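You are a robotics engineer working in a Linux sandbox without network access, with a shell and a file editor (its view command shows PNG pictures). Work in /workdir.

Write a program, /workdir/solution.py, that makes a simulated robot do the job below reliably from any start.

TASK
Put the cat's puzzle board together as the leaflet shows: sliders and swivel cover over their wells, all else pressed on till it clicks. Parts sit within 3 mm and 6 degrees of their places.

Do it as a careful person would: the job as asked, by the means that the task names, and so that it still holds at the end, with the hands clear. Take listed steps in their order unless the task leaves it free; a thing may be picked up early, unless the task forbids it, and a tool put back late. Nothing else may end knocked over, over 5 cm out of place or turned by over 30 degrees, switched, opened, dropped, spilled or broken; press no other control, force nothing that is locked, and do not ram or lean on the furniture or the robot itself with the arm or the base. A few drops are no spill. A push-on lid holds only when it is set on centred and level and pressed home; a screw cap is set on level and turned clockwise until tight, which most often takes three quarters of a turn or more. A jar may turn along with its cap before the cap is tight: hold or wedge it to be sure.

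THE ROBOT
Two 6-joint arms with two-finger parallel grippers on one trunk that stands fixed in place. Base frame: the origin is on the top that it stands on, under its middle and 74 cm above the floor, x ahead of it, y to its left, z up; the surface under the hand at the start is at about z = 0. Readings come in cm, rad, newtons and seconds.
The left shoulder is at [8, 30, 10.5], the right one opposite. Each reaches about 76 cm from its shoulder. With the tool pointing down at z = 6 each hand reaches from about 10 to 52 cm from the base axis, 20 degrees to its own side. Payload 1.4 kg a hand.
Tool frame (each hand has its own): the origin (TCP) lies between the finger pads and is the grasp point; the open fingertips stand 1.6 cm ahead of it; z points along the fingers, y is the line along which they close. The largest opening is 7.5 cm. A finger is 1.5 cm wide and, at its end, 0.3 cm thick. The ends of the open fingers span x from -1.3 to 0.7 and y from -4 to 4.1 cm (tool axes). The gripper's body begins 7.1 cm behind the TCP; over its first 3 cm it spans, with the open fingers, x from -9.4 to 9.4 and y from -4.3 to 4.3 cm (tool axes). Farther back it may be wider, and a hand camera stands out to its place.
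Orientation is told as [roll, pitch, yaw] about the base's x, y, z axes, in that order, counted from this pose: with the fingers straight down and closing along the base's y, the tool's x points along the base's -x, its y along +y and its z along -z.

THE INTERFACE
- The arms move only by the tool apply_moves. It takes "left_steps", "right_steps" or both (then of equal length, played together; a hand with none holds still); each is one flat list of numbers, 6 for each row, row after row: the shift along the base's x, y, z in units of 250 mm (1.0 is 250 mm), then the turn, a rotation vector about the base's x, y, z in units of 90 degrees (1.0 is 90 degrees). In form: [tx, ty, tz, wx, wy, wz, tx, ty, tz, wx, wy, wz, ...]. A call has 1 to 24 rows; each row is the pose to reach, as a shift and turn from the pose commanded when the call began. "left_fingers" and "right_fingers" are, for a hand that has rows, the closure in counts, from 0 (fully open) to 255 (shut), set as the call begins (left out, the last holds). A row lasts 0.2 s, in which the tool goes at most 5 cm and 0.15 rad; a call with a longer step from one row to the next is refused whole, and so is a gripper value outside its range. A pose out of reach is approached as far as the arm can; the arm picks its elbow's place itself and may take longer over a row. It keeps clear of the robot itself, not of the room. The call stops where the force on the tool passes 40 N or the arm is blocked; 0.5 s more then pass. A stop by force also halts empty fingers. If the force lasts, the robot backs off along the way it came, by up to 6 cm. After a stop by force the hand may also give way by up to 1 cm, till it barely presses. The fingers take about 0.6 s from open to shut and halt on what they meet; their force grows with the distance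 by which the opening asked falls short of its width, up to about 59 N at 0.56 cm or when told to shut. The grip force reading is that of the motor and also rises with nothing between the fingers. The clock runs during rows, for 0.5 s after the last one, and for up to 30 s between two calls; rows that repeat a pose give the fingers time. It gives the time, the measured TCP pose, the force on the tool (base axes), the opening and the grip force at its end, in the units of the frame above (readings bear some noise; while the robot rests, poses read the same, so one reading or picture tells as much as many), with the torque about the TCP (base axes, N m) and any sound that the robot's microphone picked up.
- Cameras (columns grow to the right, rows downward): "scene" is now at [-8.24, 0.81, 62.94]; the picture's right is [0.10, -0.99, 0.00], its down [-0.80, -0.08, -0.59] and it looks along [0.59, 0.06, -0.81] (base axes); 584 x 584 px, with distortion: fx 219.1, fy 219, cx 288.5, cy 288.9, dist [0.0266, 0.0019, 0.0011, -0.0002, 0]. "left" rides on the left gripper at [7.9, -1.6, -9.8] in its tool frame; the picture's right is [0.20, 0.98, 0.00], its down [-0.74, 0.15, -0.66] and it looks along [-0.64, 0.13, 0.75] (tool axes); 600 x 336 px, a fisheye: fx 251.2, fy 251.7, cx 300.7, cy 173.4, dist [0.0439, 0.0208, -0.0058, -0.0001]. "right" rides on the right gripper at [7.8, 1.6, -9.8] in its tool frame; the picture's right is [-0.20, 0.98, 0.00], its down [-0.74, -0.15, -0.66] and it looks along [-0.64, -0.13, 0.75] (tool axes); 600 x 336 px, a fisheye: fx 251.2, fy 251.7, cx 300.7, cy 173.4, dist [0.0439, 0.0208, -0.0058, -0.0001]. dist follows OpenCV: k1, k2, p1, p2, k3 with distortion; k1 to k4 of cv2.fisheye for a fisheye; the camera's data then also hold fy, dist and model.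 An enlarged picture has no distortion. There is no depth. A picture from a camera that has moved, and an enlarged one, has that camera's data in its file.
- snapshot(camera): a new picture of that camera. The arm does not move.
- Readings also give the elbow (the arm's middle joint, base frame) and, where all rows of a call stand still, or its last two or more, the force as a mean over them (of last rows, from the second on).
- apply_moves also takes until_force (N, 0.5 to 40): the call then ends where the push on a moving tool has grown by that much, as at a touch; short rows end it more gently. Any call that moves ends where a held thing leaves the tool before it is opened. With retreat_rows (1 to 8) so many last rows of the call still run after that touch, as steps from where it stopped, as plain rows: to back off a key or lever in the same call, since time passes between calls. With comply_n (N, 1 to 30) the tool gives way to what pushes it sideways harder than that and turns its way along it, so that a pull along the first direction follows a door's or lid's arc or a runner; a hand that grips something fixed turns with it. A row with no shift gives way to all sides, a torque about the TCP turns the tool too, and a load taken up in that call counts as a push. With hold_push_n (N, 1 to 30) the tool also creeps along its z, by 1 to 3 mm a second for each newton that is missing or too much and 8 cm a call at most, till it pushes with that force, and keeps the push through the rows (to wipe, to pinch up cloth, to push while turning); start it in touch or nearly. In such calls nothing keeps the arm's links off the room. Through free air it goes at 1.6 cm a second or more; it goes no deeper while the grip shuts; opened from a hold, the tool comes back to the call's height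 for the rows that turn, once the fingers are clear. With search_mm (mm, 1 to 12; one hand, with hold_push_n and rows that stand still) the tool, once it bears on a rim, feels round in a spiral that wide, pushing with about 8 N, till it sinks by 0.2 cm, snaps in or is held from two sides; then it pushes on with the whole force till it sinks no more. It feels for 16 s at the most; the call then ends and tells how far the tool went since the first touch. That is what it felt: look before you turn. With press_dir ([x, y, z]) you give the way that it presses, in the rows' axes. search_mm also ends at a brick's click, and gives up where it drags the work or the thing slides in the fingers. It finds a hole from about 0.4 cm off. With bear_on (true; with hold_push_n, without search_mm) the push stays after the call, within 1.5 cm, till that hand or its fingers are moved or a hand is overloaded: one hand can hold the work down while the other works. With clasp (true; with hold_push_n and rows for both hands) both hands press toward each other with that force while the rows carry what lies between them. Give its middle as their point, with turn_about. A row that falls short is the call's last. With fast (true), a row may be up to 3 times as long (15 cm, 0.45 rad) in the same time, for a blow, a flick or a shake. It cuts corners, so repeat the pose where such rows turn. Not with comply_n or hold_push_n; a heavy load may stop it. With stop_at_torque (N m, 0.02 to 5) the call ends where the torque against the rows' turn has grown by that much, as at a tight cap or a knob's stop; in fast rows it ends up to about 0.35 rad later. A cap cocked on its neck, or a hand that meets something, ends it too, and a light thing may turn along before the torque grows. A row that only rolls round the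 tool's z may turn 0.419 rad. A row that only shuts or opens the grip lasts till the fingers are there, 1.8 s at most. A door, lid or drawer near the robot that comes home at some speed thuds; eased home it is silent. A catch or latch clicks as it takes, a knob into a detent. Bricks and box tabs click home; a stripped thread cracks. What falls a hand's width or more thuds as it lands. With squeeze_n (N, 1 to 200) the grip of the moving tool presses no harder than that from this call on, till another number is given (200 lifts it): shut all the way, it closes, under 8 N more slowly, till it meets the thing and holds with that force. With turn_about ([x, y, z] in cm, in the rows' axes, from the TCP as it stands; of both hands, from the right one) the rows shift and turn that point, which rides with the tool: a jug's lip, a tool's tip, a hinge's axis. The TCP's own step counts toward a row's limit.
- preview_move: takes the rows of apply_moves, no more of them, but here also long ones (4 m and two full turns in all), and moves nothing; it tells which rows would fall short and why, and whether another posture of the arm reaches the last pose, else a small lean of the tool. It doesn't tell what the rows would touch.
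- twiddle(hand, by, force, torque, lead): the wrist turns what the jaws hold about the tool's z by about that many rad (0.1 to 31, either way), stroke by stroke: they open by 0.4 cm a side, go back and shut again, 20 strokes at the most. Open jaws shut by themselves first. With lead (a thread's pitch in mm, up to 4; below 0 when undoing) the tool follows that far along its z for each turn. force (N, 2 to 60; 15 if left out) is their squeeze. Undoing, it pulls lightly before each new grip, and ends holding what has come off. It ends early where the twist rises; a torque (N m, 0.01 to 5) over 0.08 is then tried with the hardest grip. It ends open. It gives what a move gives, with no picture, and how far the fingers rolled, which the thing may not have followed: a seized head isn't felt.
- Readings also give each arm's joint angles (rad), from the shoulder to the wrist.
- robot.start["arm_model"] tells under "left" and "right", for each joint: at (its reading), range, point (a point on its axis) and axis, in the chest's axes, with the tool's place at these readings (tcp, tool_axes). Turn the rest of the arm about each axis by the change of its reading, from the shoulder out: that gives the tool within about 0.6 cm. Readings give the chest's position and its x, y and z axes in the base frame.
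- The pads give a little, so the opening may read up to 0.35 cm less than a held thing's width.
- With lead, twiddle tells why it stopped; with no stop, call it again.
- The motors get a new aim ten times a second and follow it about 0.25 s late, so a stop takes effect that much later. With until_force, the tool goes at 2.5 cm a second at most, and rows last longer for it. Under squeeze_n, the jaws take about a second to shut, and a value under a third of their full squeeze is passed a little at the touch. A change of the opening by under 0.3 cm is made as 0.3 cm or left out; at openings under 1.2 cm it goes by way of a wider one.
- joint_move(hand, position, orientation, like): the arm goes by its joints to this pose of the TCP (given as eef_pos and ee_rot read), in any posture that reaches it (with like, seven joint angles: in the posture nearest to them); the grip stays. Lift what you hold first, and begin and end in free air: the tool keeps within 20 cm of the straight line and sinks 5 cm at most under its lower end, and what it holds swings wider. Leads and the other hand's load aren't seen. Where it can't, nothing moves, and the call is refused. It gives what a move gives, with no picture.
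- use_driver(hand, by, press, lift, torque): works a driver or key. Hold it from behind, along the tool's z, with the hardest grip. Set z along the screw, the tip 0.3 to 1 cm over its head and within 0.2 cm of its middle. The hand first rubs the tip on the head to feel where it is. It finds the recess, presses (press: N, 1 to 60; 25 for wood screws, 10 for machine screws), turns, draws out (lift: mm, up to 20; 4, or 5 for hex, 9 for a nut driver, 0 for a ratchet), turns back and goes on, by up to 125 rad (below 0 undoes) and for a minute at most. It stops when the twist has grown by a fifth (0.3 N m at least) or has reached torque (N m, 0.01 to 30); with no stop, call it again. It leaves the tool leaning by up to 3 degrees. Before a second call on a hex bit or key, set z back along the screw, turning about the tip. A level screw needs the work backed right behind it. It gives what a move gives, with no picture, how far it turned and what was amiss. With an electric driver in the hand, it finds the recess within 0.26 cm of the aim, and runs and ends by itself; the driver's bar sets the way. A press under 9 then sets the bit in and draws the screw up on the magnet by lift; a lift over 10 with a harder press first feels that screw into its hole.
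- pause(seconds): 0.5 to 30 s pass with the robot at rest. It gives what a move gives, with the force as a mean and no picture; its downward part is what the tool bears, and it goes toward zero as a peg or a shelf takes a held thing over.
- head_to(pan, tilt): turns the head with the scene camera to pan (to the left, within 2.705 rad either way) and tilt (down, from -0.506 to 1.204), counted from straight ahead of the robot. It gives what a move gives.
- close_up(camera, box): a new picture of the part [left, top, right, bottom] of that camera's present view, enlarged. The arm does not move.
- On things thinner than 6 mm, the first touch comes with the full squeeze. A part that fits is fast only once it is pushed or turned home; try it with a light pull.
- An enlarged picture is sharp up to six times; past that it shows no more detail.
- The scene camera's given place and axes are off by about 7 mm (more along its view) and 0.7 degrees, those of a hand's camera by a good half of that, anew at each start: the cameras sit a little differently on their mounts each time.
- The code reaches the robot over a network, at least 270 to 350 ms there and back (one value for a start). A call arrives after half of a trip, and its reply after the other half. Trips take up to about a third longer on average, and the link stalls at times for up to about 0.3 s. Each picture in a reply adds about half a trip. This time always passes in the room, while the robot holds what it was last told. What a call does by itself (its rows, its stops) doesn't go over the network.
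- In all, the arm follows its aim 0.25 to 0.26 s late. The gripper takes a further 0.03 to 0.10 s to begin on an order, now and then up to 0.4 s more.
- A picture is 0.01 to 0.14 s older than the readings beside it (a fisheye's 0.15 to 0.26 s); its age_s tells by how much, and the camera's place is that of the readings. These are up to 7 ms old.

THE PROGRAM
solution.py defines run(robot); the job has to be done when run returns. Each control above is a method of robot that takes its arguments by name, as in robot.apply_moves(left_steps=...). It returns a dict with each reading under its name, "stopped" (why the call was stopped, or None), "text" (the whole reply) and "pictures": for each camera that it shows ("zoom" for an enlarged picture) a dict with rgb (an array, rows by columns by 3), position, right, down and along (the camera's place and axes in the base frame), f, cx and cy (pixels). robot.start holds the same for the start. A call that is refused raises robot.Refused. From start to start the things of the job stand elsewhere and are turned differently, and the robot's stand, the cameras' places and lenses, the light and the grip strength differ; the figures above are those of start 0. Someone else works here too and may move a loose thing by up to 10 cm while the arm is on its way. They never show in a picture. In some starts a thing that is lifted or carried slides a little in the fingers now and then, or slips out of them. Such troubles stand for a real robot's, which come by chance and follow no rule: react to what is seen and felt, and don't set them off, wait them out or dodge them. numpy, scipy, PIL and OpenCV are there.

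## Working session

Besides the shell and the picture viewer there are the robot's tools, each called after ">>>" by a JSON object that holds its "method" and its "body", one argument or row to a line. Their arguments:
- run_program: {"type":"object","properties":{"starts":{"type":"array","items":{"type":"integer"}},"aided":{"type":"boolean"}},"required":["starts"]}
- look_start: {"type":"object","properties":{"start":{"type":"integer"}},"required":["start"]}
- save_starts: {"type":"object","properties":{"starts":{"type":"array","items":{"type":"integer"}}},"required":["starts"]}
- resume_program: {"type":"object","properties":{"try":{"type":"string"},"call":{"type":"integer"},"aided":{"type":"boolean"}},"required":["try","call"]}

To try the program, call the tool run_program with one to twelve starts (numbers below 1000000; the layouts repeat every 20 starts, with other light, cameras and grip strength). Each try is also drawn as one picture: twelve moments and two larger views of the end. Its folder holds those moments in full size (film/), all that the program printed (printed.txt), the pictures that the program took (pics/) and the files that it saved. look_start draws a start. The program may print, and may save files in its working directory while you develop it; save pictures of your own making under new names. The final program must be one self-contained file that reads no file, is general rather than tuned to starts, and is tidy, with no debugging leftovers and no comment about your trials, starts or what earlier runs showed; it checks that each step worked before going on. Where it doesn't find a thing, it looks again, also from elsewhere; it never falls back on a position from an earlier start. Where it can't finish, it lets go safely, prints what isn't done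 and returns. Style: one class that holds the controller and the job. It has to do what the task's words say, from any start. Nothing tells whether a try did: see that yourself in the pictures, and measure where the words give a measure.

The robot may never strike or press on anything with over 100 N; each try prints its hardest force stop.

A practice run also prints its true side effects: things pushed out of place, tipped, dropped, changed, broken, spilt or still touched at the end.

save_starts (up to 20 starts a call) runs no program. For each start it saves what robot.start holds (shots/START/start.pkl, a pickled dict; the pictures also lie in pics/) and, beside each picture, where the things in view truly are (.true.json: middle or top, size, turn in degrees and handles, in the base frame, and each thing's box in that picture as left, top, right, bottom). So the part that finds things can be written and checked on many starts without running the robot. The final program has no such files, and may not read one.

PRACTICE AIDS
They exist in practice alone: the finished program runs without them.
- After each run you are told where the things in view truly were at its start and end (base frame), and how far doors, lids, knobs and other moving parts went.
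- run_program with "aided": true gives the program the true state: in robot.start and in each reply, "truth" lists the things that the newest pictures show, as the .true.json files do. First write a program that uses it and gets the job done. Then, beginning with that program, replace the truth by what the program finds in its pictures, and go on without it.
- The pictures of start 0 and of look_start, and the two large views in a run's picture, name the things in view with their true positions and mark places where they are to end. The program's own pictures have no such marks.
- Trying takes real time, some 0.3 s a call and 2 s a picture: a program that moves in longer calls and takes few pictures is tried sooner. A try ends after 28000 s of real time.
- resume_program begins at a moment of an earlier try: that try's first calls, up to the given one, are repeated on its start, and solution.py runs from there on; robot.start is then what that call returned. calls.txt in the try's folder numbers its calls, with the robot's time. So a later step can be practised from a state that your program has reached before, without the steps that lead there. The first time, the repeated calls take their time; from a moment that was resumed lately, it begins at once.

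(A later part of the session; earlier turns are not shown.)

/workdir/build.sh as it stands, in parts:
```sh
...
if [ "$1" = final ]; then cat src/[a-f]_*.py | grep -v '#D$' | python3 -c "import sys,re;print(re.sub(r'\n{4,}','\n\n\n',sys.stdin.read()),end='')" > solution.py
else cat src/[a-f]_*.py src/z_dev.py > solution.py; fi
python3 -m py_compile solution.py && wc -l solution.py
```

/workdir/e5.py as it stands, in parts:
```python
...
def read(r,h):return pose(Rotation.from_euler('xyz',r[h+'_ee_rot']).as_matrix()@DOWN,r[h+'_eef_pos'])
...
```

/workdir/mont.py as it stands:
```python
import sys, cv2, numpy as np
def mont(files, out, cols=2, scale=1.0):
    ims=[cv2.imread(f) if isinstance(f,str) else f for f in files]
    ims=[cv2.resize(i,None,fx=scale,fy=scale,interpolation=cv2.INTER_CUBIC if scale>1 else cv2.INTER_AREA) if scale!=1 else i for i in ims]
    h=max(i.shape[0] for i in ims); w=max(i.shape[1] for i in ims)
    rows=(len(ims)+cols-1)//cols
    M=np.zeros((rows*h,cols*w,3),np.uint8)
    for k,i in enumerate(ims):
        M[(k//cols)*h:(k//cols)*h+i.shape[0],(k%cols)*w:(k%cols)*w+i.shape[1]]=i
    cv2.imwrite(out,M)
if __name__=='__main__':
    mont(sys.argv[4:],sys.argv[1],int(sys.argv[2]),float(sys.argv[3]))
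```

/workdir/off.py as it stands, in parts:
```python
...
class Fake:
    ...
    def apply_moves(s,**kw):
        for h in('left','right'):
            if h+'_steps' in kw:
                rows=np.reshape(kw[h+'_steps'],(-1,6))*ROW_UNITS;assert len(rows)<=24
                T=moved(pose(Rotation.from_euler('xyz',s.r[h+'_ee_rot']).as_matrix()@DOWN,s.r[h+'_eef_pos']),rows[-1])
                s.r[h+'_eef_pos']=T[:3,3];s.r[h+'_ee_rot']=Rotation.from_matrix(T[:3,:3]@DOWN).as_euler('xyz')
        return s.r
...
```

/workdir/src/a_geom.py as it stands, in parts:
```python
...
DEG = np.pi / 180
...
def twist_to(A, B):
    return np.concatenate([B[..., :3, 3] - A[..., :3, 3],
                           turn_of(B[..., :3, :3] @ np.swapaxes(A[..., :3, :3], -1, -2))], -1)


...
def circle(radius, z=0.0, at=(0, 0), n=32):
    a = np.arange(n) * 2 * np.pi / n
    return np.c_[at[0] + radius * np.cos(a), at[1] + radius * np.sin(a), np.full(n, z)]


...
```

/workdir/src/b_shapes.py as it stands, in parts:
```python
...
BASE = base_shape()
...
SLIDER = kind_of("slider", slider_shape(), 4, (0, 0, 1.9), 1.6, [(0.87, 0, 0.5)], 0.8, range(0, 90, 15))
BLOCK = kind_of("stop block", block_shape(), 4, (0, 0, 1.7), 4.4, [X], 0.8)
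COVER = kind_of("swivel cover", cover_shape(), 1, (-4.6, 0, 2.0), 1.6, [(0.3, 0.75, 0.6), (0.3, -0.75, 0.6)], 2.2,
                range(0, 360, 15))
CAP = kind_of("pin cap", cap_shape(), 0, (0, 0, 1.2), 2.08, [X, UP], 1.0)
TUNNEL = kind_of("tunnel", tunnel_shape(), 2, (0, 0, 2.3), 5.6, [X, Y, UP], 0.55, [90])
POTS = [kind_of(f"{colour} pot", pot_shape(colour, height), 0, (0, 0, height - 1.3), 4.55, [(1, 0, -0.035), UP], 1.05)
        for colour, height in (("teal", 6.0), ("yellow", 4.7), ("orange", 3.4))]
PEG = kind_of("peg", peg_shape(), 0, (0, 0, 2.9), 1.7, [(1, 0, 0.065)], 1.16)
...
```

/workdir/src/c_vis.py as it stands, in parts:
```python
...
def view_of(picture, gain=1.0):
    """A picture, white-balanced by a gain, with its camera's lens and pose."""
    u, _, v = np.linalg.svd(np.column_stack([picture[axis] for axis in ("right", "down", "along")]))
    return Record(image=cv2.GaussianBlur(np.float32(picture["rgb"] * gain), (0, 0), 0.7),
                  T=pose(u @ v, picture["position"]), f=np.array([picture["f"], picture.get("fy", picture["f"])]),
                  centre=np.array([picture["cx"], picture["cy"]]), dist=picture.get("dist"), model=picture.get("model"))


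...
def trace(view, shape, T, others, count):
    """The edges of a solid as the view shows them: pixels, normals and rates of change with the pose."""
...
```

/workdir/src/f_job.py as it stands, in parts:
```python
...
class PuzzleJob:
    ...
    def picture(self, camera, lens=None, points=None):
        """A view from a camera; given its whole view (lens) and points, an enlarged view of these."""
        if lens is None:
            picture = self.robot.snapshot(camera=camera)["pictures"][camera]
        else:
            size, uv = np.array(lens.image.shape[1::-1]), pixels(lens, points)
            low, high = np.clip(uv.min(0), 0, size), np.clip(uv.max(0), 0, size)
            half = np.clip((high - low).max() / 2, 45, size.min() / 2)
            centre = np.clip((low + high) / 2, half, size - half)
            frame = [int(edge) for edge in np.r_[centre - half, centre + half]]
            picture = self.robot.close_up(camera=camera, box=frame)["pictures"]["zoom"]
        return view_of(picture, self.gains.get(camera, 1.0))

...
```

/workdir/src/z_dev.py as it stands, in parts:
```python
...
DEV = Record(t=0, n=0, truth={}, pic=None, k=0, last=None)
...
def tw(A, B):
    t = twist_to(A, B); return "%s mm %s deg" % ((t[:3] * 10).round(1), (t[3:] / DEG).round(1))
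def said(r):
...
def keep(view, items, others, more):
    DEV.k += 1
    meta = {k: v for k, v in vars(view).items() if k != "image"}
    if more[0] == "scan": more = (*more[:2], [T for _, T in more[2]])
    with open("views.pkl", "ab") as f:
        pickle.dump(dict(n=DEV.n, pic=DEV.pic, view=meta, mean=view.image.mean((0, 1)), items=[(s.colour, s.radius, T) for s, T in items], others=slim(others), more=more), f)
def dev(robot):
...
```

View /workdir/runs/009_start0/film.png

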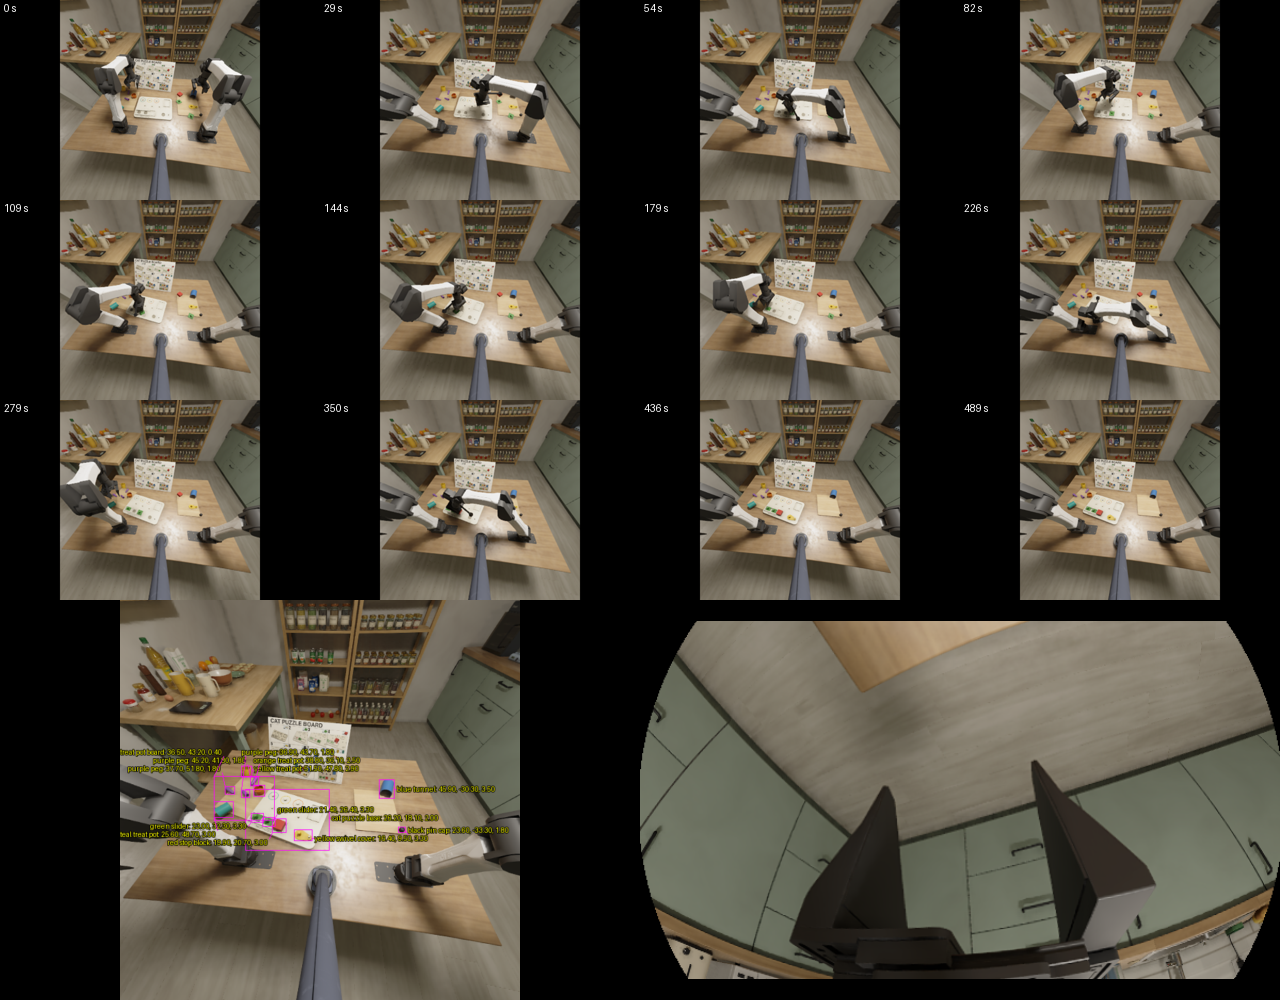

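```bash
cd /workdir; export OMP_NUM_THREADS=1; cat > rv.py <<'E'
# viewer / replay helpers for run folders
import sys,glob,pickle,time
for f in sorted(glob.glob('/workdir/src/[a-f]_*.py')):exec(open(f).read())
from mont import mont
np.set_printoptions(precision=2,suppress=True,linewidth=170)
KINDS=[SLIDER,BLOCK,COVER,CAP,TUNNEL,PEG]+POTS;KN={k.name:k for k in KINDS}
def tw(A,B):
    t=twist_to(A,B);return "%s mm %s deg"%((t[:3]*10).round(1),(t[3:]/DEG).round(1))
def stream(f):
    f=open(f,'rb');C=[]
    try:
        while 1:C.append(pickle.load(f))
    except EOFError:return C
def shape_of(c,r):
    if c=='white':return BASE
    if c=='dark':return None
    return min((k.shape for k in KINDS if k.shape.colour==c),key=lambda s:abs(s.radius-r))
def views(run):
    V=stream(f'/workdir/runs/{run}/views.pkl')
    for v in V:v['run']=run
    return V
def load(k):
    rgb=cv2.imread(f"/workdir/runs/{k['run']}/pics/{k['pic']}.png")[...,::-1]
    v=Record(**k['view']);v.image=cv2.GaussianBlur(np.float32(rgb*k['mean']/rgb.mean((0,1))),(0,0),.7)
    return v,[(BASE if isinstance(s,str) else s,T,m) for s,T,m in k['others']]
def overlay(v,items,others=(),n=120,r=14):
    im=np.ascontiguousarray(np.clip(v.image,0,255).astype(np.uint8)[...,::-1])
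    for sh,T in items:
        e=trace(v,sh,T,others,n)
        for p,k in zip(e.uv,e.kind):cv2.circle(im,(int(p[0]*16),int(p[1]*16)),r,[(255,0,255),(0,0,255),(0,255,0),(255,0,0),(0,255,255),(255,255,0)][k],-1,cv2.LINE_AA,4)
    return im
def show(k):
    v,o=load(k);im=overlay(v,[(shape_of(c,r),T) for c,r,T in k['items'] if c!='dark'],o,r=24)
    cv2.putText(im,k['run'][-2:]+' '+k['pic'],(5,25),0,.8,(0,0,255),2);return im
if __name__=='__main__':
    ims=[]
    for a in sys.argv[3:]:
        run,ns=a.split(':');V=views(run)
        for n in ns.split(','):
            K=[k for k in V if k['n']==int(n)]
            ims.append(show(K[-1]) if K else cv2.imread(glob.glob(f'runs/{run}/pics/{int(n):03d}_*.png')[0]))
    mont(ims,'v/a.png',int(sys.argv[1]),float(sys.argv[2]))
E
python3 rv.py 4 0.66 009_start0:23,26,39,138 009_start6:34,118,131,142,156,164,183,185; ./lg 009_start0 170 235 | grep -i 'push\|lower\|measure\|said'
```

```text
[172|308] measure slider m0.91 [-0.3 0.2 0.2] mm [-2.4 0.9 0.1] deg
[182|322] measure slider m0.86 [0.5 0.1 0.6] mm [1. -0.2 -0.1] deg
[206|362] said: stopped in row 6 (right hand): touch
[206|362] lowered [-0.9 -0.2 6.5] mm [0.1 -0. -0. ] deg stopped in row 6 (right hand): touch[0.5, 1.6, 0.6] stopped in row 6 (right hand): the force on the tool changed b
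[207|380] said: the right tool went since the first touch: [0.03, 0.15, -0.27]
[207|380] pushed {'search_mm': 4} [-1.9 2.1 1.3] mm [2.6 0.4 0.2] deg None [1.1, 3.7, 8.5] the right tool went since the first touch: [0.03, 0.15, -0.27]
[211|382] measure stop block m0.92 [-1.2 -0.2 0.3] mm [0.4 -1. -0.4] deg
[229|414] lowered [0.3 0.1 0.4] mm [0. -0.2 -0.2] deg None [0.3, -0.3, 1.0] 
[233|417] measure swivel cover m0.83 [0. -0.1 0.1] mm [-0.1 0.2 -0. ] deg[ WARN:0@0.824] global loadsave.cpp:275 findDecoder imread_('/workdir/runs/009_start0/pics/023_zoom.png'): can't open/read file: check file path/integrity
Traceback (most recent call last):
  File "/workdir/rv.py", line 41, in <module>
    ims.append(show(K[-1]) if K else cv2.imread(glob.glob(f'runs/{run}/pics/{int(n):03d}_*.png')[0]))
               ~~~~^^^^^^^
  File "/workdir/rv.py", line 33, in show
    v,o=load(k);im=overlay(v,[(shape_of(c,r),T) for c,r,T in k['items'] if c!='dark'],o,r=24)
        ~~~~^^^
  File "/workdir/rv.py", line 23, in load
    rgb=cv2.imread(f"/workdir/runs/{k['run']}/pics/{k['pic']}.png")[...,::-1]
        ~~~~~~~~~~~~~~~~~~~~~~~~~~~~~~~~~~~~~~~~~~~~~~~~~~~~~~~~~~~^^^^^^^^^^
TypeError: 'NoneType' object is not subscriptable
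```

View /workdir/v/a.png

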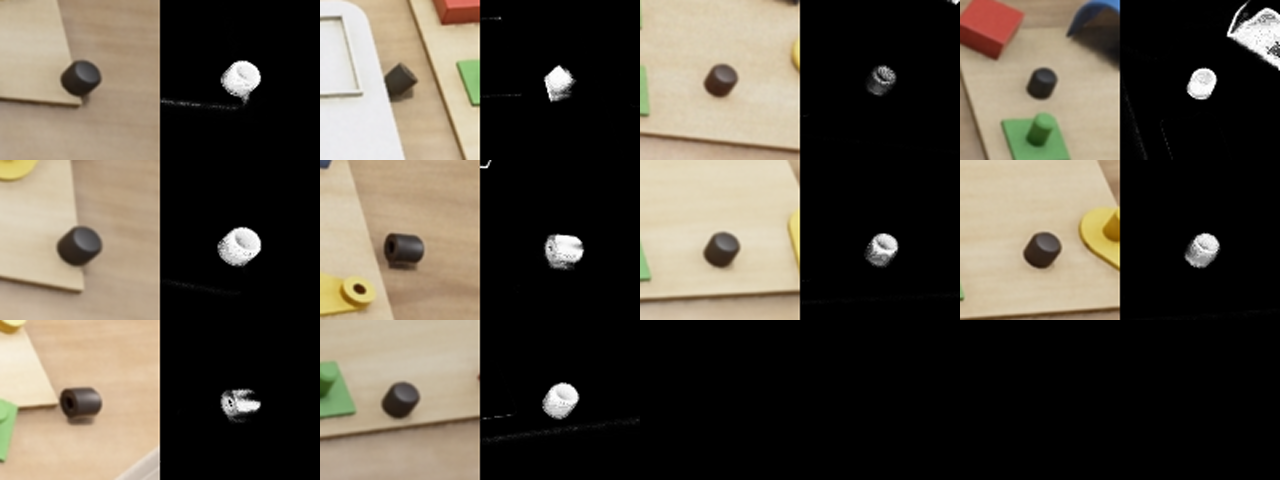

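```bash
cd /workdir; ls runs/009_start0/pics | grep png | tr '\n' ' ' | cut -c1-900; echo; ls runs/009_start0/pics | grep -c png; ls runs/009_start6/pics | grep -c png; grep -c 'snapshot\|close_up' runs/009_start0/calls.txt runs/009_start6/calls.txt; sed -n 14,27p runs/009_start0/calls.txt | tr '\n' ';'; du -sh runs/009*; ls -la runs/009_start0
```

```text
000_left.png 000_right.png 000_scene.png 004_scene.png 005_zoom.png 006_zoom.png 007_zoom.png 011_right.png 014_right.png 017_right.png 019_zoom.png 022_zoom.png 029_zoom.png 030_right.png 033_zoom.png 034_right.png 036_zoom.png 037_right.png 040_zoom.png 041_right.png 047_right.png 048_zoom.png 054_left.png 056_left.png 059_left.png 062_left.png 072_left.png 076_scene.png 077_zoom.png 078_zoom.png 079_zoom.png 082_zoom.png 084_zoom.png 091_zoom.png 092_left.png 094_zoom.png 095_left.png 098_zoom.png 099_left.png 101_zoom.png 102_left.png 108_left.png 109_zoom.png 111_left.png 121_left.png 122_zoom.png 124_left.png 131_left.png 132_zoom.png 136_zoom.png 138_zoom.png 146_zoom.png 147_right.png 149_zoom.png 150_right.png 152_zoom.png 153_right.png 155_zoom.png 157_right.png 164_right.png 165_zoom.png 170_scene.png 171_zoom.png 172_zoom.png 173_zoom.png 177_zoom.png 179_zoom.png 186_zoom.pn

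122
97
runs/009_start0/calls.txt:119
runs/009_start6/calls.txt:94
14 37.9 s apply_moves;15 38.2 s close_up;16 41.2 s apply_moves;17 41.5 s close_up;18 43.3 s apply_moves;19 45.0 s apply_moves;20 46.2 s apply_moves;21 48.0 s apply_moves;22 51.6 s apply_moves;23 51.9 s close_up;24 52.6 s snapshot;25 54.5 s apply_moves;26 54.8 s close_up;27 55.5 s snapshot;60M	runs/009_start0
47M	runs/009_start6
total 7848
drwxr-xr-x  4 agent agent    4096 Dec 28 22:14 .
drwxr-xr-x 29 agent agent    4096 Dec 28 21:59 ..
-rw-r--r--  1 agent agent  877992 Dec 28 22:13 calls.pkl
-rw-r--r--  1 agent agent    5819 Jan  1  1970 calls.txt
drwxr-xr-x  2 agent agent    4096 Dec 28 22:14 film
-rw-r--r--  1 agent agent 1144914 Jan  1  1970 film.png
-rw-r--r--  1 agent agent   28151 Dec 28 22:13 log.txt
drwxr-xr-x  2 agent agent   12288 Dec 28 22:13 pics
-rw-r--r--  1 agent agent      93 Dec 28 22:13 printed.txt
-rw-r--r--  1 agent agent   76635 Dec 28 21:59 solution.py
-rw-r--r--  1 agent agent 5849395 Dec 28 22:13 views.pkl
```

```bash
cd /workdir; export OMP_NUM_THREADS=1; python3 - <<'E'
s=open('rv.py').read()
s=s.replace('''def load(k):
    rgb=cv2.imread(f"/workdir/runs/{k['run']}/pics/{k['pic']}.png")[...,::-1]''','''_P={}
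def picfile(run,n):
    if run not in _P:
        ns=[int(l.split()[0]) for l in open(f'/workdir/runs/{run}/calls.txt') if 'snapshot' in l or 'close_up' in l]
        fs=sorted((f for f in glob.glob(f'/workdir/runs/{run}/pics/*.png') if '/000_' not in f),key=lambda f:int(f.split('/')[-1].split('_')[0]))
        _P[run]=dict(zip(ns,fs))
    return _P[run][n]
def load(k):
    rgb=cv2.imread(picfile(k['run'],int(k['pic'].split('_')[0])))[...,::-1]''')
s=s.replace("cv2.imread(glob.glob(f'runs/{run}/pics/{int(n):03d}_*.png')[0])","cv2.imread(picfile(run,int(n)))")
open('rv.py','w').write(s)
d=open('src/z_dev.py').read()
d=d.replace('''    meta = {k: v for k, v in vars(view).items() if k != "image"}''','''    meta = {k: v for k, v in vars(view).items() if k != "image"}''').replace('pic=DEV.pic, view=meta','pic=view.pic, view=meta')
open('src/z_dev.py','w').write(d)
j=open('src/f_job.py').read()
j=j.replace('''        return view_of(picture, self.gains.get(camera, 1.0))''','''        return Record(pic=DEV.pic, **vars(view_of(picture, self.gains.get(camera, 1.0))))  #D
        return view_of(picture, self.gains.get(camera, 1.0))''')
open('src/f_job.py','w').write(j)
E
python3 rv.py 4 0.66 009_start0:23,26,39,138 009_start6:34,118,131,142,156,164,183,185
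```

```text
(no output)
```

View /workdir/v/a.png

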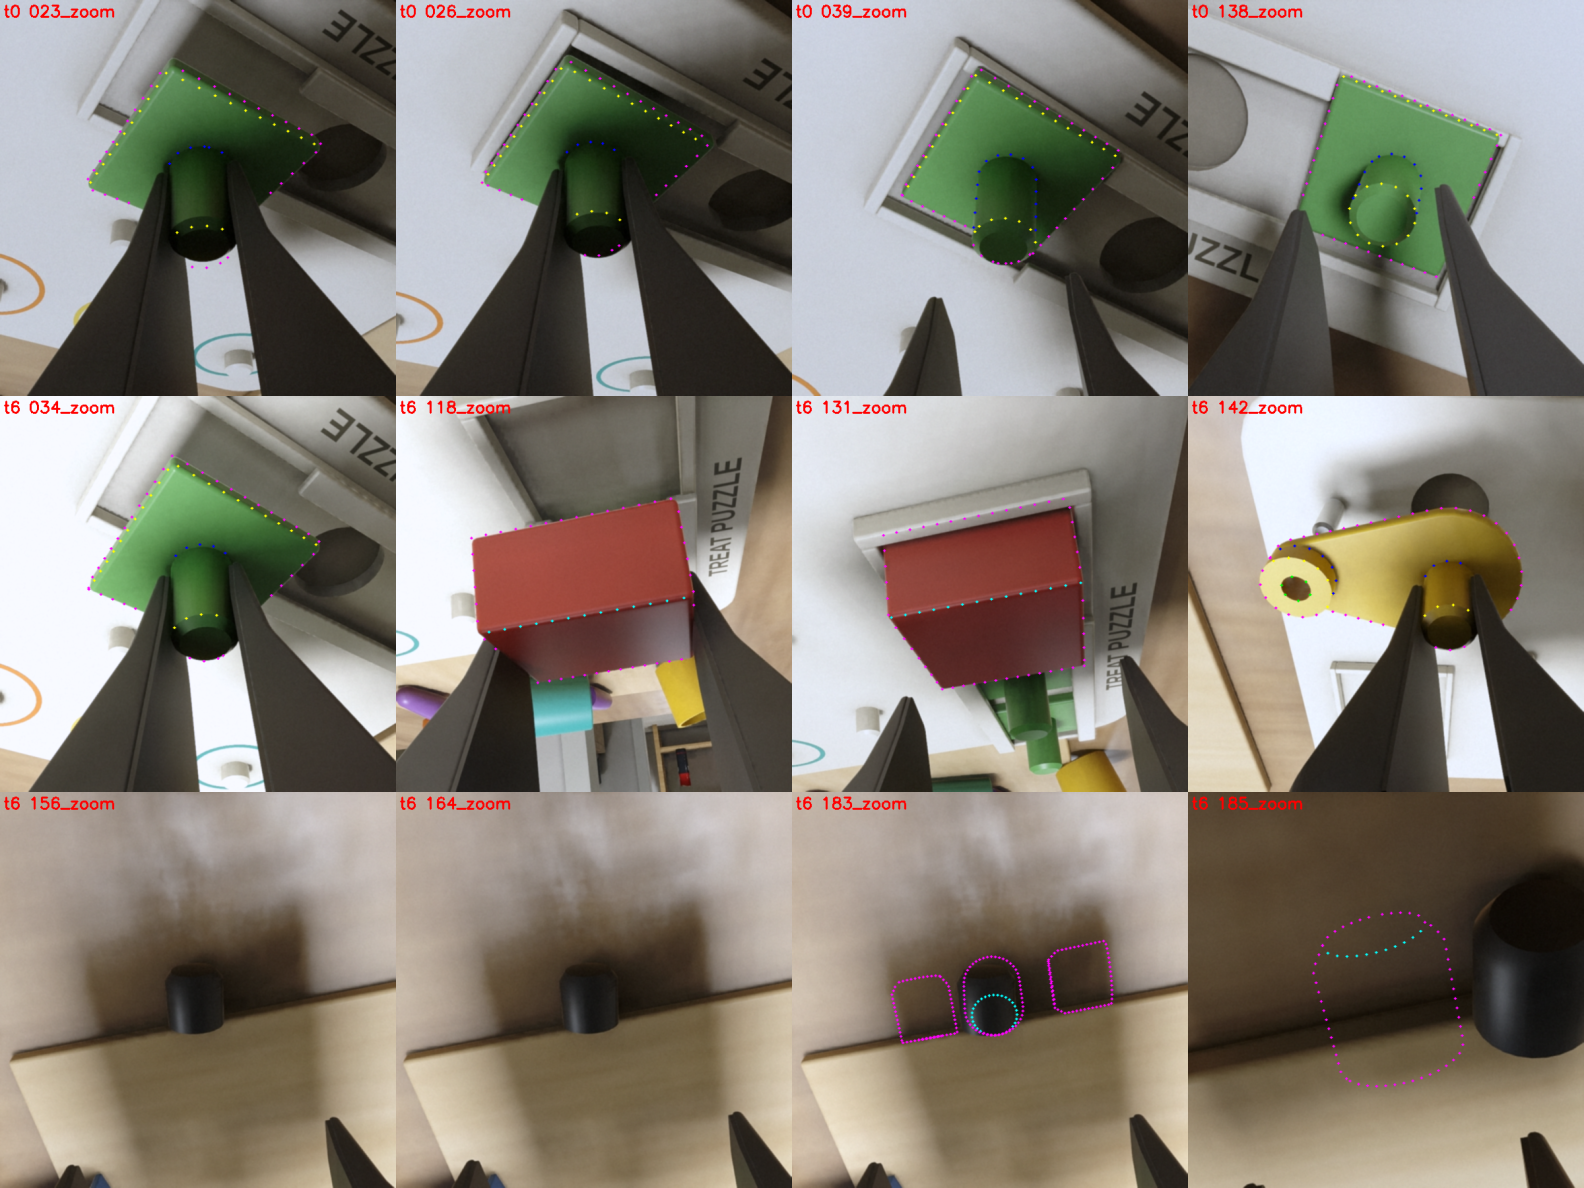

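```bash
cd /workdir; export OMP_NUM_THREADS=1; python3 - <<'E'
from rv import *
import sys
for run in ('009_start6','009_start0'):
    C=stream(f'runs/{run}/calls.pkl');last=None
    for i,(n,kw,r) in enumerate(C):
        if 'click' in r['text'] or 'sound' in r['text'] or 'heard' in r['text']:print('SOUND',i,r['text'][-200:])
        for t in r.get('truth') or []:
            if 'block' in t['name']:
                x=(t['centre'],t['yaw'],t['tilt'],t.get('foot_top_z'))
                if x!=last:print(i+1,n,x)
                last=x
    print([t for t in C[-3][2]['truth'] if 'base' in t['name'] or 'block' in t['name'] or 'cover' in t['name']])
E
cat start0/pics/000_scene.json | head -c 600; ls start0 start0/pics shots/0 shots/0/pics
```

```text
1 apply_moves ([51.3, -17.7, 1.7], 140.0, 18, [0.0, 3.4])
115 apply_moves ([51.4, -17.7, 1.7], 140.0, 19, [0.0, 3.5])
116 apply_moves ([51.2, -17.7, 6.0], 140.0, 19, [4.2, 7.7])
117 apply_moves ([28.4, 3.8, 6.5], 180.0, 1, [5.3, 7.6])
120 apply_moves ([28.1, 3.8, 4.3], -179.0, 0, [3.1, 5.4])
123 apply_moves ([28.1, 3.8, 4.1], -179.0, 0, [3.0, 5.3])
125 snapshot ([28.1, 3.8, 4.1], -179.0, 0, [3.0, 5.2])
126 apply_moves ([28.1, 4.0, 3.0], -179.0, 0, [1.9, 4.2])
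127 apply_moves ([28.1, 4.0, 3.0], -179.0, 2, [1.8, 4.2])
128 apply_moves ([28.1, 4.0, 3.0], 179.0, 0, [1.9, 4.1])
[{'name': 'cat puzzle base', 'centre': [34.9, 3.2, 2.0], 'size': [34.0, 23.0, 4.0], 'yaw': -90.0, 'tilt': 0, 'foot_top_z': [0.0, 4.0]}, {'name': 'yellow swivel cover', 'centre': [27.7, -7.7, 3.3], 'size': [7.9, 4.5, 3.0], 'yaw': -90.0, 'tilt': 0, 'foot_top_z': [1.8, 4.8]}, {'name': 'red stop block', 'centre': [28.1, 4.0, 3.0], 'size': [4.4, 4.4, 2.2], 'yaw': 179.0, 'tilt': 0, 'foot_top_z': [1.9, 4.1]}]
1 apply_moves ([45.5, -16.5, 1.9], -136.0, 0, [0.8, 3.0])
192 apply_moves ([45.6, -16.5, 6.1], -136.0, 0, [5.0, 7.2])
193 apply_moves ([19.6, 20.6, 6.6], -105.0, 1, [5.5, 7.7])
194 close_up ([19.6, 20.5, 6.6], -105.0, 1, [5.5, 7.7])
196 apply_moves ([19.8, 20.4, 4.0], -105.0, 1, [2.9, 5.2])
199 apply_moves ([19.8, 20.6, 4.0], -105.0, 1, [2.8, 5.1])
202 apply_moves ([19.9, 20.6, 4.0], -105.0, 2, [2.8, 5.2])
205 apply_moves ([19.9, 20.4, 3.8], -105.0, 2, [2.6, 5.0])
206 apply_moves ([19.9, 20.4, 3.6], -105.0, 1, [2.4, 4.7])
207 apply_moves ([19.9, 20.6, 3.2], -105.0, 2, [2.0, 4.4])
208 apply_moves ([19.9, 20.7, 3.0], -105.0, 0, [1.9, 4.1])
[{'name': 'cat puzzle base', 'centre': [26.2, 18.1, 2.0], 'size': [34.0, 23.0, 4.0], 'yaw': -106.0, 'tilt': 0, 'foot_top_z': [0.0, 4.0]}, {'name': 'yellow swivel cover', 'centre': [16.4, 9.5, 3.3], 'size': [7.9, 4.5, 3.0], 'yaw': -106.0, 'tilt': 0, 'foot_top_z': [1.8, 4.8]}, {'name': 'red stop block', 'centre': [19.9, 20.7, 3.0], 'size': [4.4, 4.4, 2.2], 'yaw': -105.0, 'tilt': 0, 'foot_top_z': [1.9, 4.1]}]
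{"position": [-8.24, 0.81, 62.94], "right": [0.1039, -0.9946, 0.0], "down": [-0.804, -0.084, -0.5887], "along": [0.5855, 0.0612, -0.8084], "f": 219.1, "cx": 288.5, "cy": 288.9, "fy": 219.0, "dist": [0.0266, 0.0019, 0.0011, -0.0002, 0], "model": "radial", "age_s": 0.128}shots/0:
pics
start.pkl

shots/0/pics:
000_left.json
000_left.png
000_left.true.json
000_right.json
000_right.png
000_right.true.json
000_scene.json
000_scene.png
000_scene.true.json

start0:
pics

start0/pics:
000_left.json
000_left.png
000_right.json
000_right.png
000_scene.json
000_scene.png
```

```bash
cd /workdir; ls v | tr '\n' ' '; ls runs; ls runs/00[1-4]*/pics | grep png | tr '\n' ' '
```

```text
GT.pkl a.png b.png lab_scene.pkl sv0.pkl sv1.pkl sv10.pkl sv11.pkl sv12.pkl sv13.pkl sv14.pkl sv15.pkl sv16.pkl sv17.pkl sv18.pkl sv19.pkl sv2.pkl sv3.pkl sv4.pkl sv5.pkl sv6.pkl sv7.pkl sv8.pkl sv9.pkl 002_start0
003_start0
004_start7
005_start14
006_start6
007_start0
007_start1
007_start10
007_start11
007_start2
007_start3
007_start4
007_start5
007_start6
007_start7
007_start8
007_start9
008_start12
008_start13
008_start14
008_start15
008_start16
008_start17
008_start18
008_start19
009_start0
009_start6
000_left.png 000_right.png 000_scene.png 001_zoom.png 002_zoom.png 003_zoom.png 004_zoom.png 005_zoom.png 006_zoom.png 007_zoom.png 008_zoom.png 000_left.png 000_right.png 000_scene.png 003_zoom.png 006_zoom.png 008_zoom.png 011_zoom.png 013_zoom.png 016_zoom.png 017_right.png 018_zoom.png 019_zoom.png 000_left.png 000_right.png 000_scene.png 
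```

```bash
cd /workdir; python3 mont.py v/a.png 4 0.5 runs/002_start0/pics/00[1-8]_zoom.png
```

```text
(no output)
```

View /workdir/v/a.png

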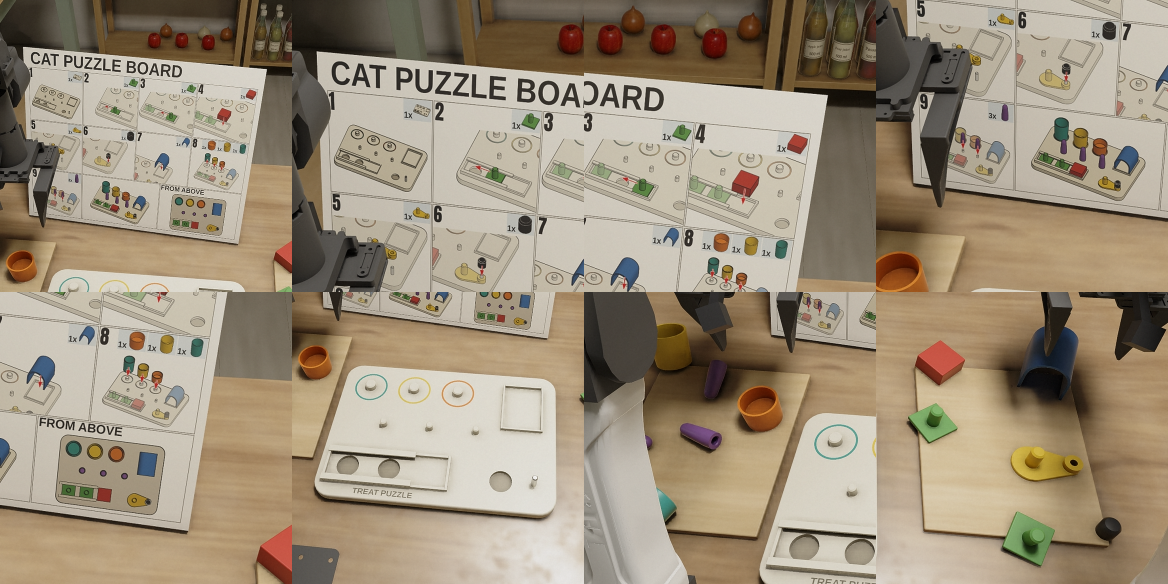

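```bash
cd /workdir; cat > x1.py <<'E'
import numpy as np
def said(r):return " | ".join(l for l in r["text"].split("\n") if not l.startswith(("left","right","chest","head","t:")))[:160]
def run(robot):
    def mv(tag,dz,n=2,**kw):
        r=robot.apply_moves(right_steps=[0,0,dz/25,0,0,0]*n,**kw)
        t=[(t['centre'],t['tilt'],t['foot_top_z']) for t in r.get('truth',[]) if 'block' in t['name']]
        print(tag,r['right_eef_pos'],r['right_force'],t,said(r));return r
    for k in range(9):
        r=mv('p',-.4)
        if r['stopped']:break
    mv('open',0,1,right_fingers=60);mv('up',2);mv('up',1.5);mv('shut',0,1,right_fingers=255)
    for k in range(9):
        r=mv('t',-.6)
        if r['stopped']:break
    mv('up',3)
E
cp x1.py solution.py
```

```text
(no output)
```

>>> {"method": "resume_program", "body": {
  "try": "009_start6",
  "call": 126,
  "aided": true
}}

```text
start 6: the program ran to its end; ended at 250 s after 17 calls; force stops 2, the hardest at 44 N; side effects: none; picture: runs/010_start6/film.png
truly, at the start (base frame, cm): cat puzzle base middle [34.9, 3.2, 2.0], turned -90.0 degrees; green slider middle [40.3, -27.8, 2.3], turned 180.0 degrees; green slider middle [33.9, -29.0, 2.3], turned -173.0 degrees; yellow swivel cover middle [27.6, -39.6, 2.1], turned -78.0 degrees; teal treat pot middle [36.6, 31.4, 3.0], turned 163.0 degrees; yellow treat pot middle [25.7, 32.8, 2.9], turned 5.0 degrees; orange treat pot middle [50.2, 42.0, 2.5], turned 76.0 degrees; purple peg middle [46.4, 29.9, 1.7], turned -83.0 degrees; purple peg middle [40.9, 38.3, 1.7], turned 1.0 degrees; purple peg middle [34.1, 38.0, 1.7], turned 102.0 degrees; red stop block middle [51.3, -17.7, 1.7], turned 140.0 degrees; blue tunnel middle [37.2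, -38.7, 3.1], turned 102.0 degrees; black pin cap middle [25.8, -30.6, 1.0], turned 82.0 degrees; treat pot board middle [39.0, 32.5, 0.4], turned -90.0 degrees; slider board middle [39.0, -28.5, 0.4], turned -90.0 degrees; cat puzzle leaflet middle [66.5, 1.4, 13.3], turned -87.0 degrees
truly, at the end (base frame, cm): cat puzzle base middle [34.9, 3.2, 2.0], turned -90.0 degrees; green slider middle [28.1, 9.9, 3.3], turned 180.0 degrees; green slider middle [28.1, 16.0, 3.3], turned 180.0 degrees; yellow swivel cover middle [27.6, -39.6, 2.1], turned -77.0 degrees; teal treat pot middle [36.6, 31.4, 3.0], turned 163.0 degrees; yellow treat pot middle [25.7, 32.8, 2.9], turned 5.0 degrees; orange treat pot middle [50.2, 42.0, 2.5], turned 76.0 degrees; purple peg middle [46.4, 29.9, 1.7], turned -83.0 degrees; purple peg middle [40.9, 38.3, 1.7], turned 1.0 degrees; purple peg middle [34.1, 38.0, 1.7], turned 102.0 degrees; red stop block middle [28.1, 4.0, 2.9], turned 180.0 degrees; blue tunnel middle [37.2, -38.7, 3.1], turned 102.0 degrees; black pin cap middle [25.8, -30.6, 1.0], turned 82.0 degrees; treat pot board middle [39.0, 32.5, 0.4], turned -90.0 degrees; slider board middle [39.0, -28.5, 0.4], turned -90.0 degrees; cat puzzle leaflet middle [66.5, 1.4, 13.3], turned -87.0 degrees
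p [28.74, 3.12, 3.56] [0.4, -0.1, 8.9] [([28.1, 4.0, 3.0], 1, [1.9, 4.2])] 
p [28.69, 3.14, 3.49] [-0.2, -3.6, 17.0] [([28.1, 4.0, 3.0], 1, [1.9, 4.2])] 
p [28.63, 3.13, 3.37] [0.1, -7.5, 24.1] [([28.1, 4.0, 3.0], 2, [1.9, 4.2])] 
p [28.59, 3.07, 3.01] [0.0, -9.5, 25.6] [([28.1, 4.0, 3.0], 2, [1.8, 4.2])] 
p [28.55, 3.04, 2.89] [-2.0, -13.7, 33.1] [([28.1, 4.0, 3.0], 2, [1.8, 4.2])] 
p [28.67, 3.12, 3.44] [-3.2, -7.3, 13.2] [([28.1, 4.0, 3.0], 2, [1.8, 4.2])] stops so far: 1, the hardest at 44 N | stopped in row 2 (right hand): the force on the tool passed its limit at 44 N (the readings are from after the stop); the
open [28.22, 3.08, 3.53] [-5.6, -7.4, 15.0] [([28.1, 4.0, 3.0], 0, [1.9, 4.1])] stops so far: 1, the hardest at 44 N
up [28.41, 3.04, 4.74] [0.4, 0.2, -1.4] [([28.1, 4.0, 3.0], 0, [1.9, 4.1])] stops so far: 1, the hardest at 44 N
up [28.38, 3.02, 6.19] [-0.9, -0.9, -2.3] [([28.1, 4.0, 3.0], 0, [1.9, 4.1])] stops so far: 1, the hardest at 44 N
shut [28.49, 2.95, 6.3] [-1.9, -2.4, -0.3] [([28.1, 4.0, 3.0], 0, [1.9, 4.1])] stops so far: 1, the hardest at 44 N
t [28.41, 2.95, 5.74] [0.3, -0.2, 1.3] [([28.1, 4.0, 3.0], 0, [1.9, 4.1])] stops so far: 1, the hardest at 44 N
t [28.37, 2.99, 5.33] [0.9, 0.7, 7.4] [([28.1, 4.0, 3.0], 0, [1.9, 4.1])] stops so far: 1, the hardest at 44 N
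t [28.36, 3.06, 5.17] [0.7, -4.3, 14.7] [([28.1, 4.1, 3.0], 3, [1.8, 4.2])] stops so far: 1, the hardest at 44 N
t [28.32, 3.03, 5.01] [-1.4, -8.2, 23.4] [([28.1, 4.1, 3.0], 3, [1.8, 4.2])] stops so far: 1, the hardest at 44 N
t [28.24, 2.87, 4.53] [-2.5, -11.8, 27.8] [([28.1, 4.0, 2.9], 0, [1.8, 4.0])] heard: snap | stops so far: 1, the hardest at 44 N
t [28.45, 3.04, 5.04] [-1.1, -5.8, 12.6] [([28.1, 4.0, 2.9], 0, [1.8, 4.0])] stops so far: 2, the hardest at 44 N | stopped in row 2 (right hand): the force on the tool passed its limit at 43 N (the readings are from after the stop); the
up [28.21, 2.69, 7.18] [0.4, -0.7, -2.3] [([28.1, 4.0, 2.9], 0, [1.8, 4.0])] stops so far: 2, the hardest at 44 N
```

```bash
cd /workdir; cat > x1.py <<'E'
import numpy as np
def said(r):return " | ".join(l for l in r["text"].split("\n") if not l.startswith(("left","right","chest","head ","t:")))[:200]
def run(robot):
    def mv(tag,rows,**kw):
        try:r=robot.apply_moves(right_steps=(np.array(rows)/[25,25,25,90,90,90]).ravel().tolist(),**kw)
        except robot.Refused as e:print(tag,e);return
        t=[(t['centre'],t['tilt'],t['foot_top_z']) for t in r.get('truth',[]) if 'block' in t['name']]
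        print(tag,r['t'],r['right_eef_pos'],r['right_force'],r['right_moment'],t,said(r));return r
    for f in (8,14,20,26,30):
        r=mv('hc%d'%f,np.zeros((6,6)),hold_push_n=f,press_dir=[0,0,-1],comply_n=1)
        if r and 'snap' in r['text']:break
    mv('up',[[0,0,.5,0,0,0]]*2,right_fingers=60)
E
cp x1.py solution.py
```

```text
(no output)
```

>>> {"method": "resume_program", "body": {
  "try": "009_start6",
  "call": 126,
  "aided": true
}}

```text
start 6: the program ran to its end; ended at 241 s after 6 calls; force stops 0; side effects: puzzle base is still touched; picture: runs/011_start6/film.png
truly, at the start (base frame, cm): cat puzzle base middle [34.9, 3.2, 2.0], turned -90.0 degrees; green slider middle [40.3, -27.8, 2.3], turned 180.0 degrees; green slider middle [33.9, -29.0, 2.3], turned -173.0 degrees; yellow swivel cover middle [27.6, -39.6, 2.1], turned -78.0 degrees; teal treat pot middle [36.6, 31.4, 3.0], turned 163.0 degrees; yellow treat pot middle [25.7, 32.8, 2.9], turned 5.0 degrees; orange treat pot middle [50.2, 42.0, 2.5], turned 76.0 degrees; purple peg middle [46.4, 29.9, 1.7], turned -83.0 degrees; purple peg middle [40.9, 38.3, 1.7], turned 1.0 degrees; purple peg middle [34.1, 38.0, 1.7], turned 102.0 degrees; red stop block middle [51.3, -17.7, 1.7], turned 140.0 degrees; blue tunnel middle [37.2, -38.7, 3.1], turned 102.0 degrees; black pin cap middle [25.8, -30.6, 1.0], turned 82.0 degrees; treat pot board middle [39.0, 32.5, 0.4], turned -90.0 degrees; slider board middle [39.0, -28.5, 0.4], turned -90.0 degrees; cat puzzle leaflet middle [66.5, 1.4, 13.3], turned -87.0 degrees
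truly, at the end (base frame, cm): cat puzzle base middle [34.9, 3.2, 2.0], turned -90.0 degrees; green slider middle [28.1, 9.9, 3.3], turned 180.0 degrees; green slider middle [28.1, 16.0, 3.3], turned 180.0 degrees; yellow swivel cover middle [27.6, -39.6, 2.1], turned -77.0 degrees; teal treat pot middle [36.6, 31.4, 3.0], turned 163.0 degrees; yellow treat pot middle [25.7, 32.8, 2.9], turned 5.0 degrees; orange treat pot middle [50.2, 42.0, 2.5], turned 76.0 degrees; purple peg middle [46.4, 29.9, 1.7], turned -83.0 degrees; purple peg middle [40.9, 38.3, 1.7], turned 1.0 degrees; purple peg middle [34.1, 38.0, 1.7], turned 102.0 degrees; red stop block middle [28.1, 4.0, 3.0], turned 180.0 degrees; blue tunnel middle [37.2, -38.7, 3.1], turned 102.0 degrees; black pin cap middle [25.8, -30.6, 1.0], turned 82.0 degrees; treat pot board middle [39.0, 32.5, 0.4], turned -90.0 degrees; slider board middle [39.0, -28.5, 0.4], turned -90.0 degrees; cat puzzle leaflet middle [66.5, 1.4, 13.3], turned -87.0 degrees
hc8 230.6 [28.72, 3.11, 3.56] [0.9, -2.2, 11.6] [-0.15, -0.02, 0.03] [([28.1, 4.0, 3.0], 1, [1.9, 4.2])] 
hc14 232.7 [28.7, 3.11, 3.52] [-0.3, -2.3, 15.4] [-0.14, 0.02, 0.04] [([28.1, 4.0, 3.0], 1, [1.9, 4.2])] 
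hc20 234.8 [28.7, 3.1, 3.38] [0.9, -6.7, 20.8] [-0.07, 0.01, 0.13] [([28.1, 4.0, 3.0], 2, [1.8, 4.2])] 
hc26 236.8 [28.75, 2.99, 3.15] [-1.3, -4.9, 23.9] [-0.34, 0.19, 0.06] [([28.1, 4.0, 3.0], 3, [1.8, 4.3])] 
hc30 239.0 [28.65, 2.84, 2.66] [-2.1, -6.3, 27.4] [-0.29, 0.18, 0.1] [([28.1, 4.0, 3.0], 4, [1.8, 4.3])] 
up 240.3 [29.26, 3.0, 3.09] [-0.2, -7.8, 20.9] [0.23, 0.61, 0.23] [([28.1, 4.0, 3.0], 0, [1.9, 4.1])]
```

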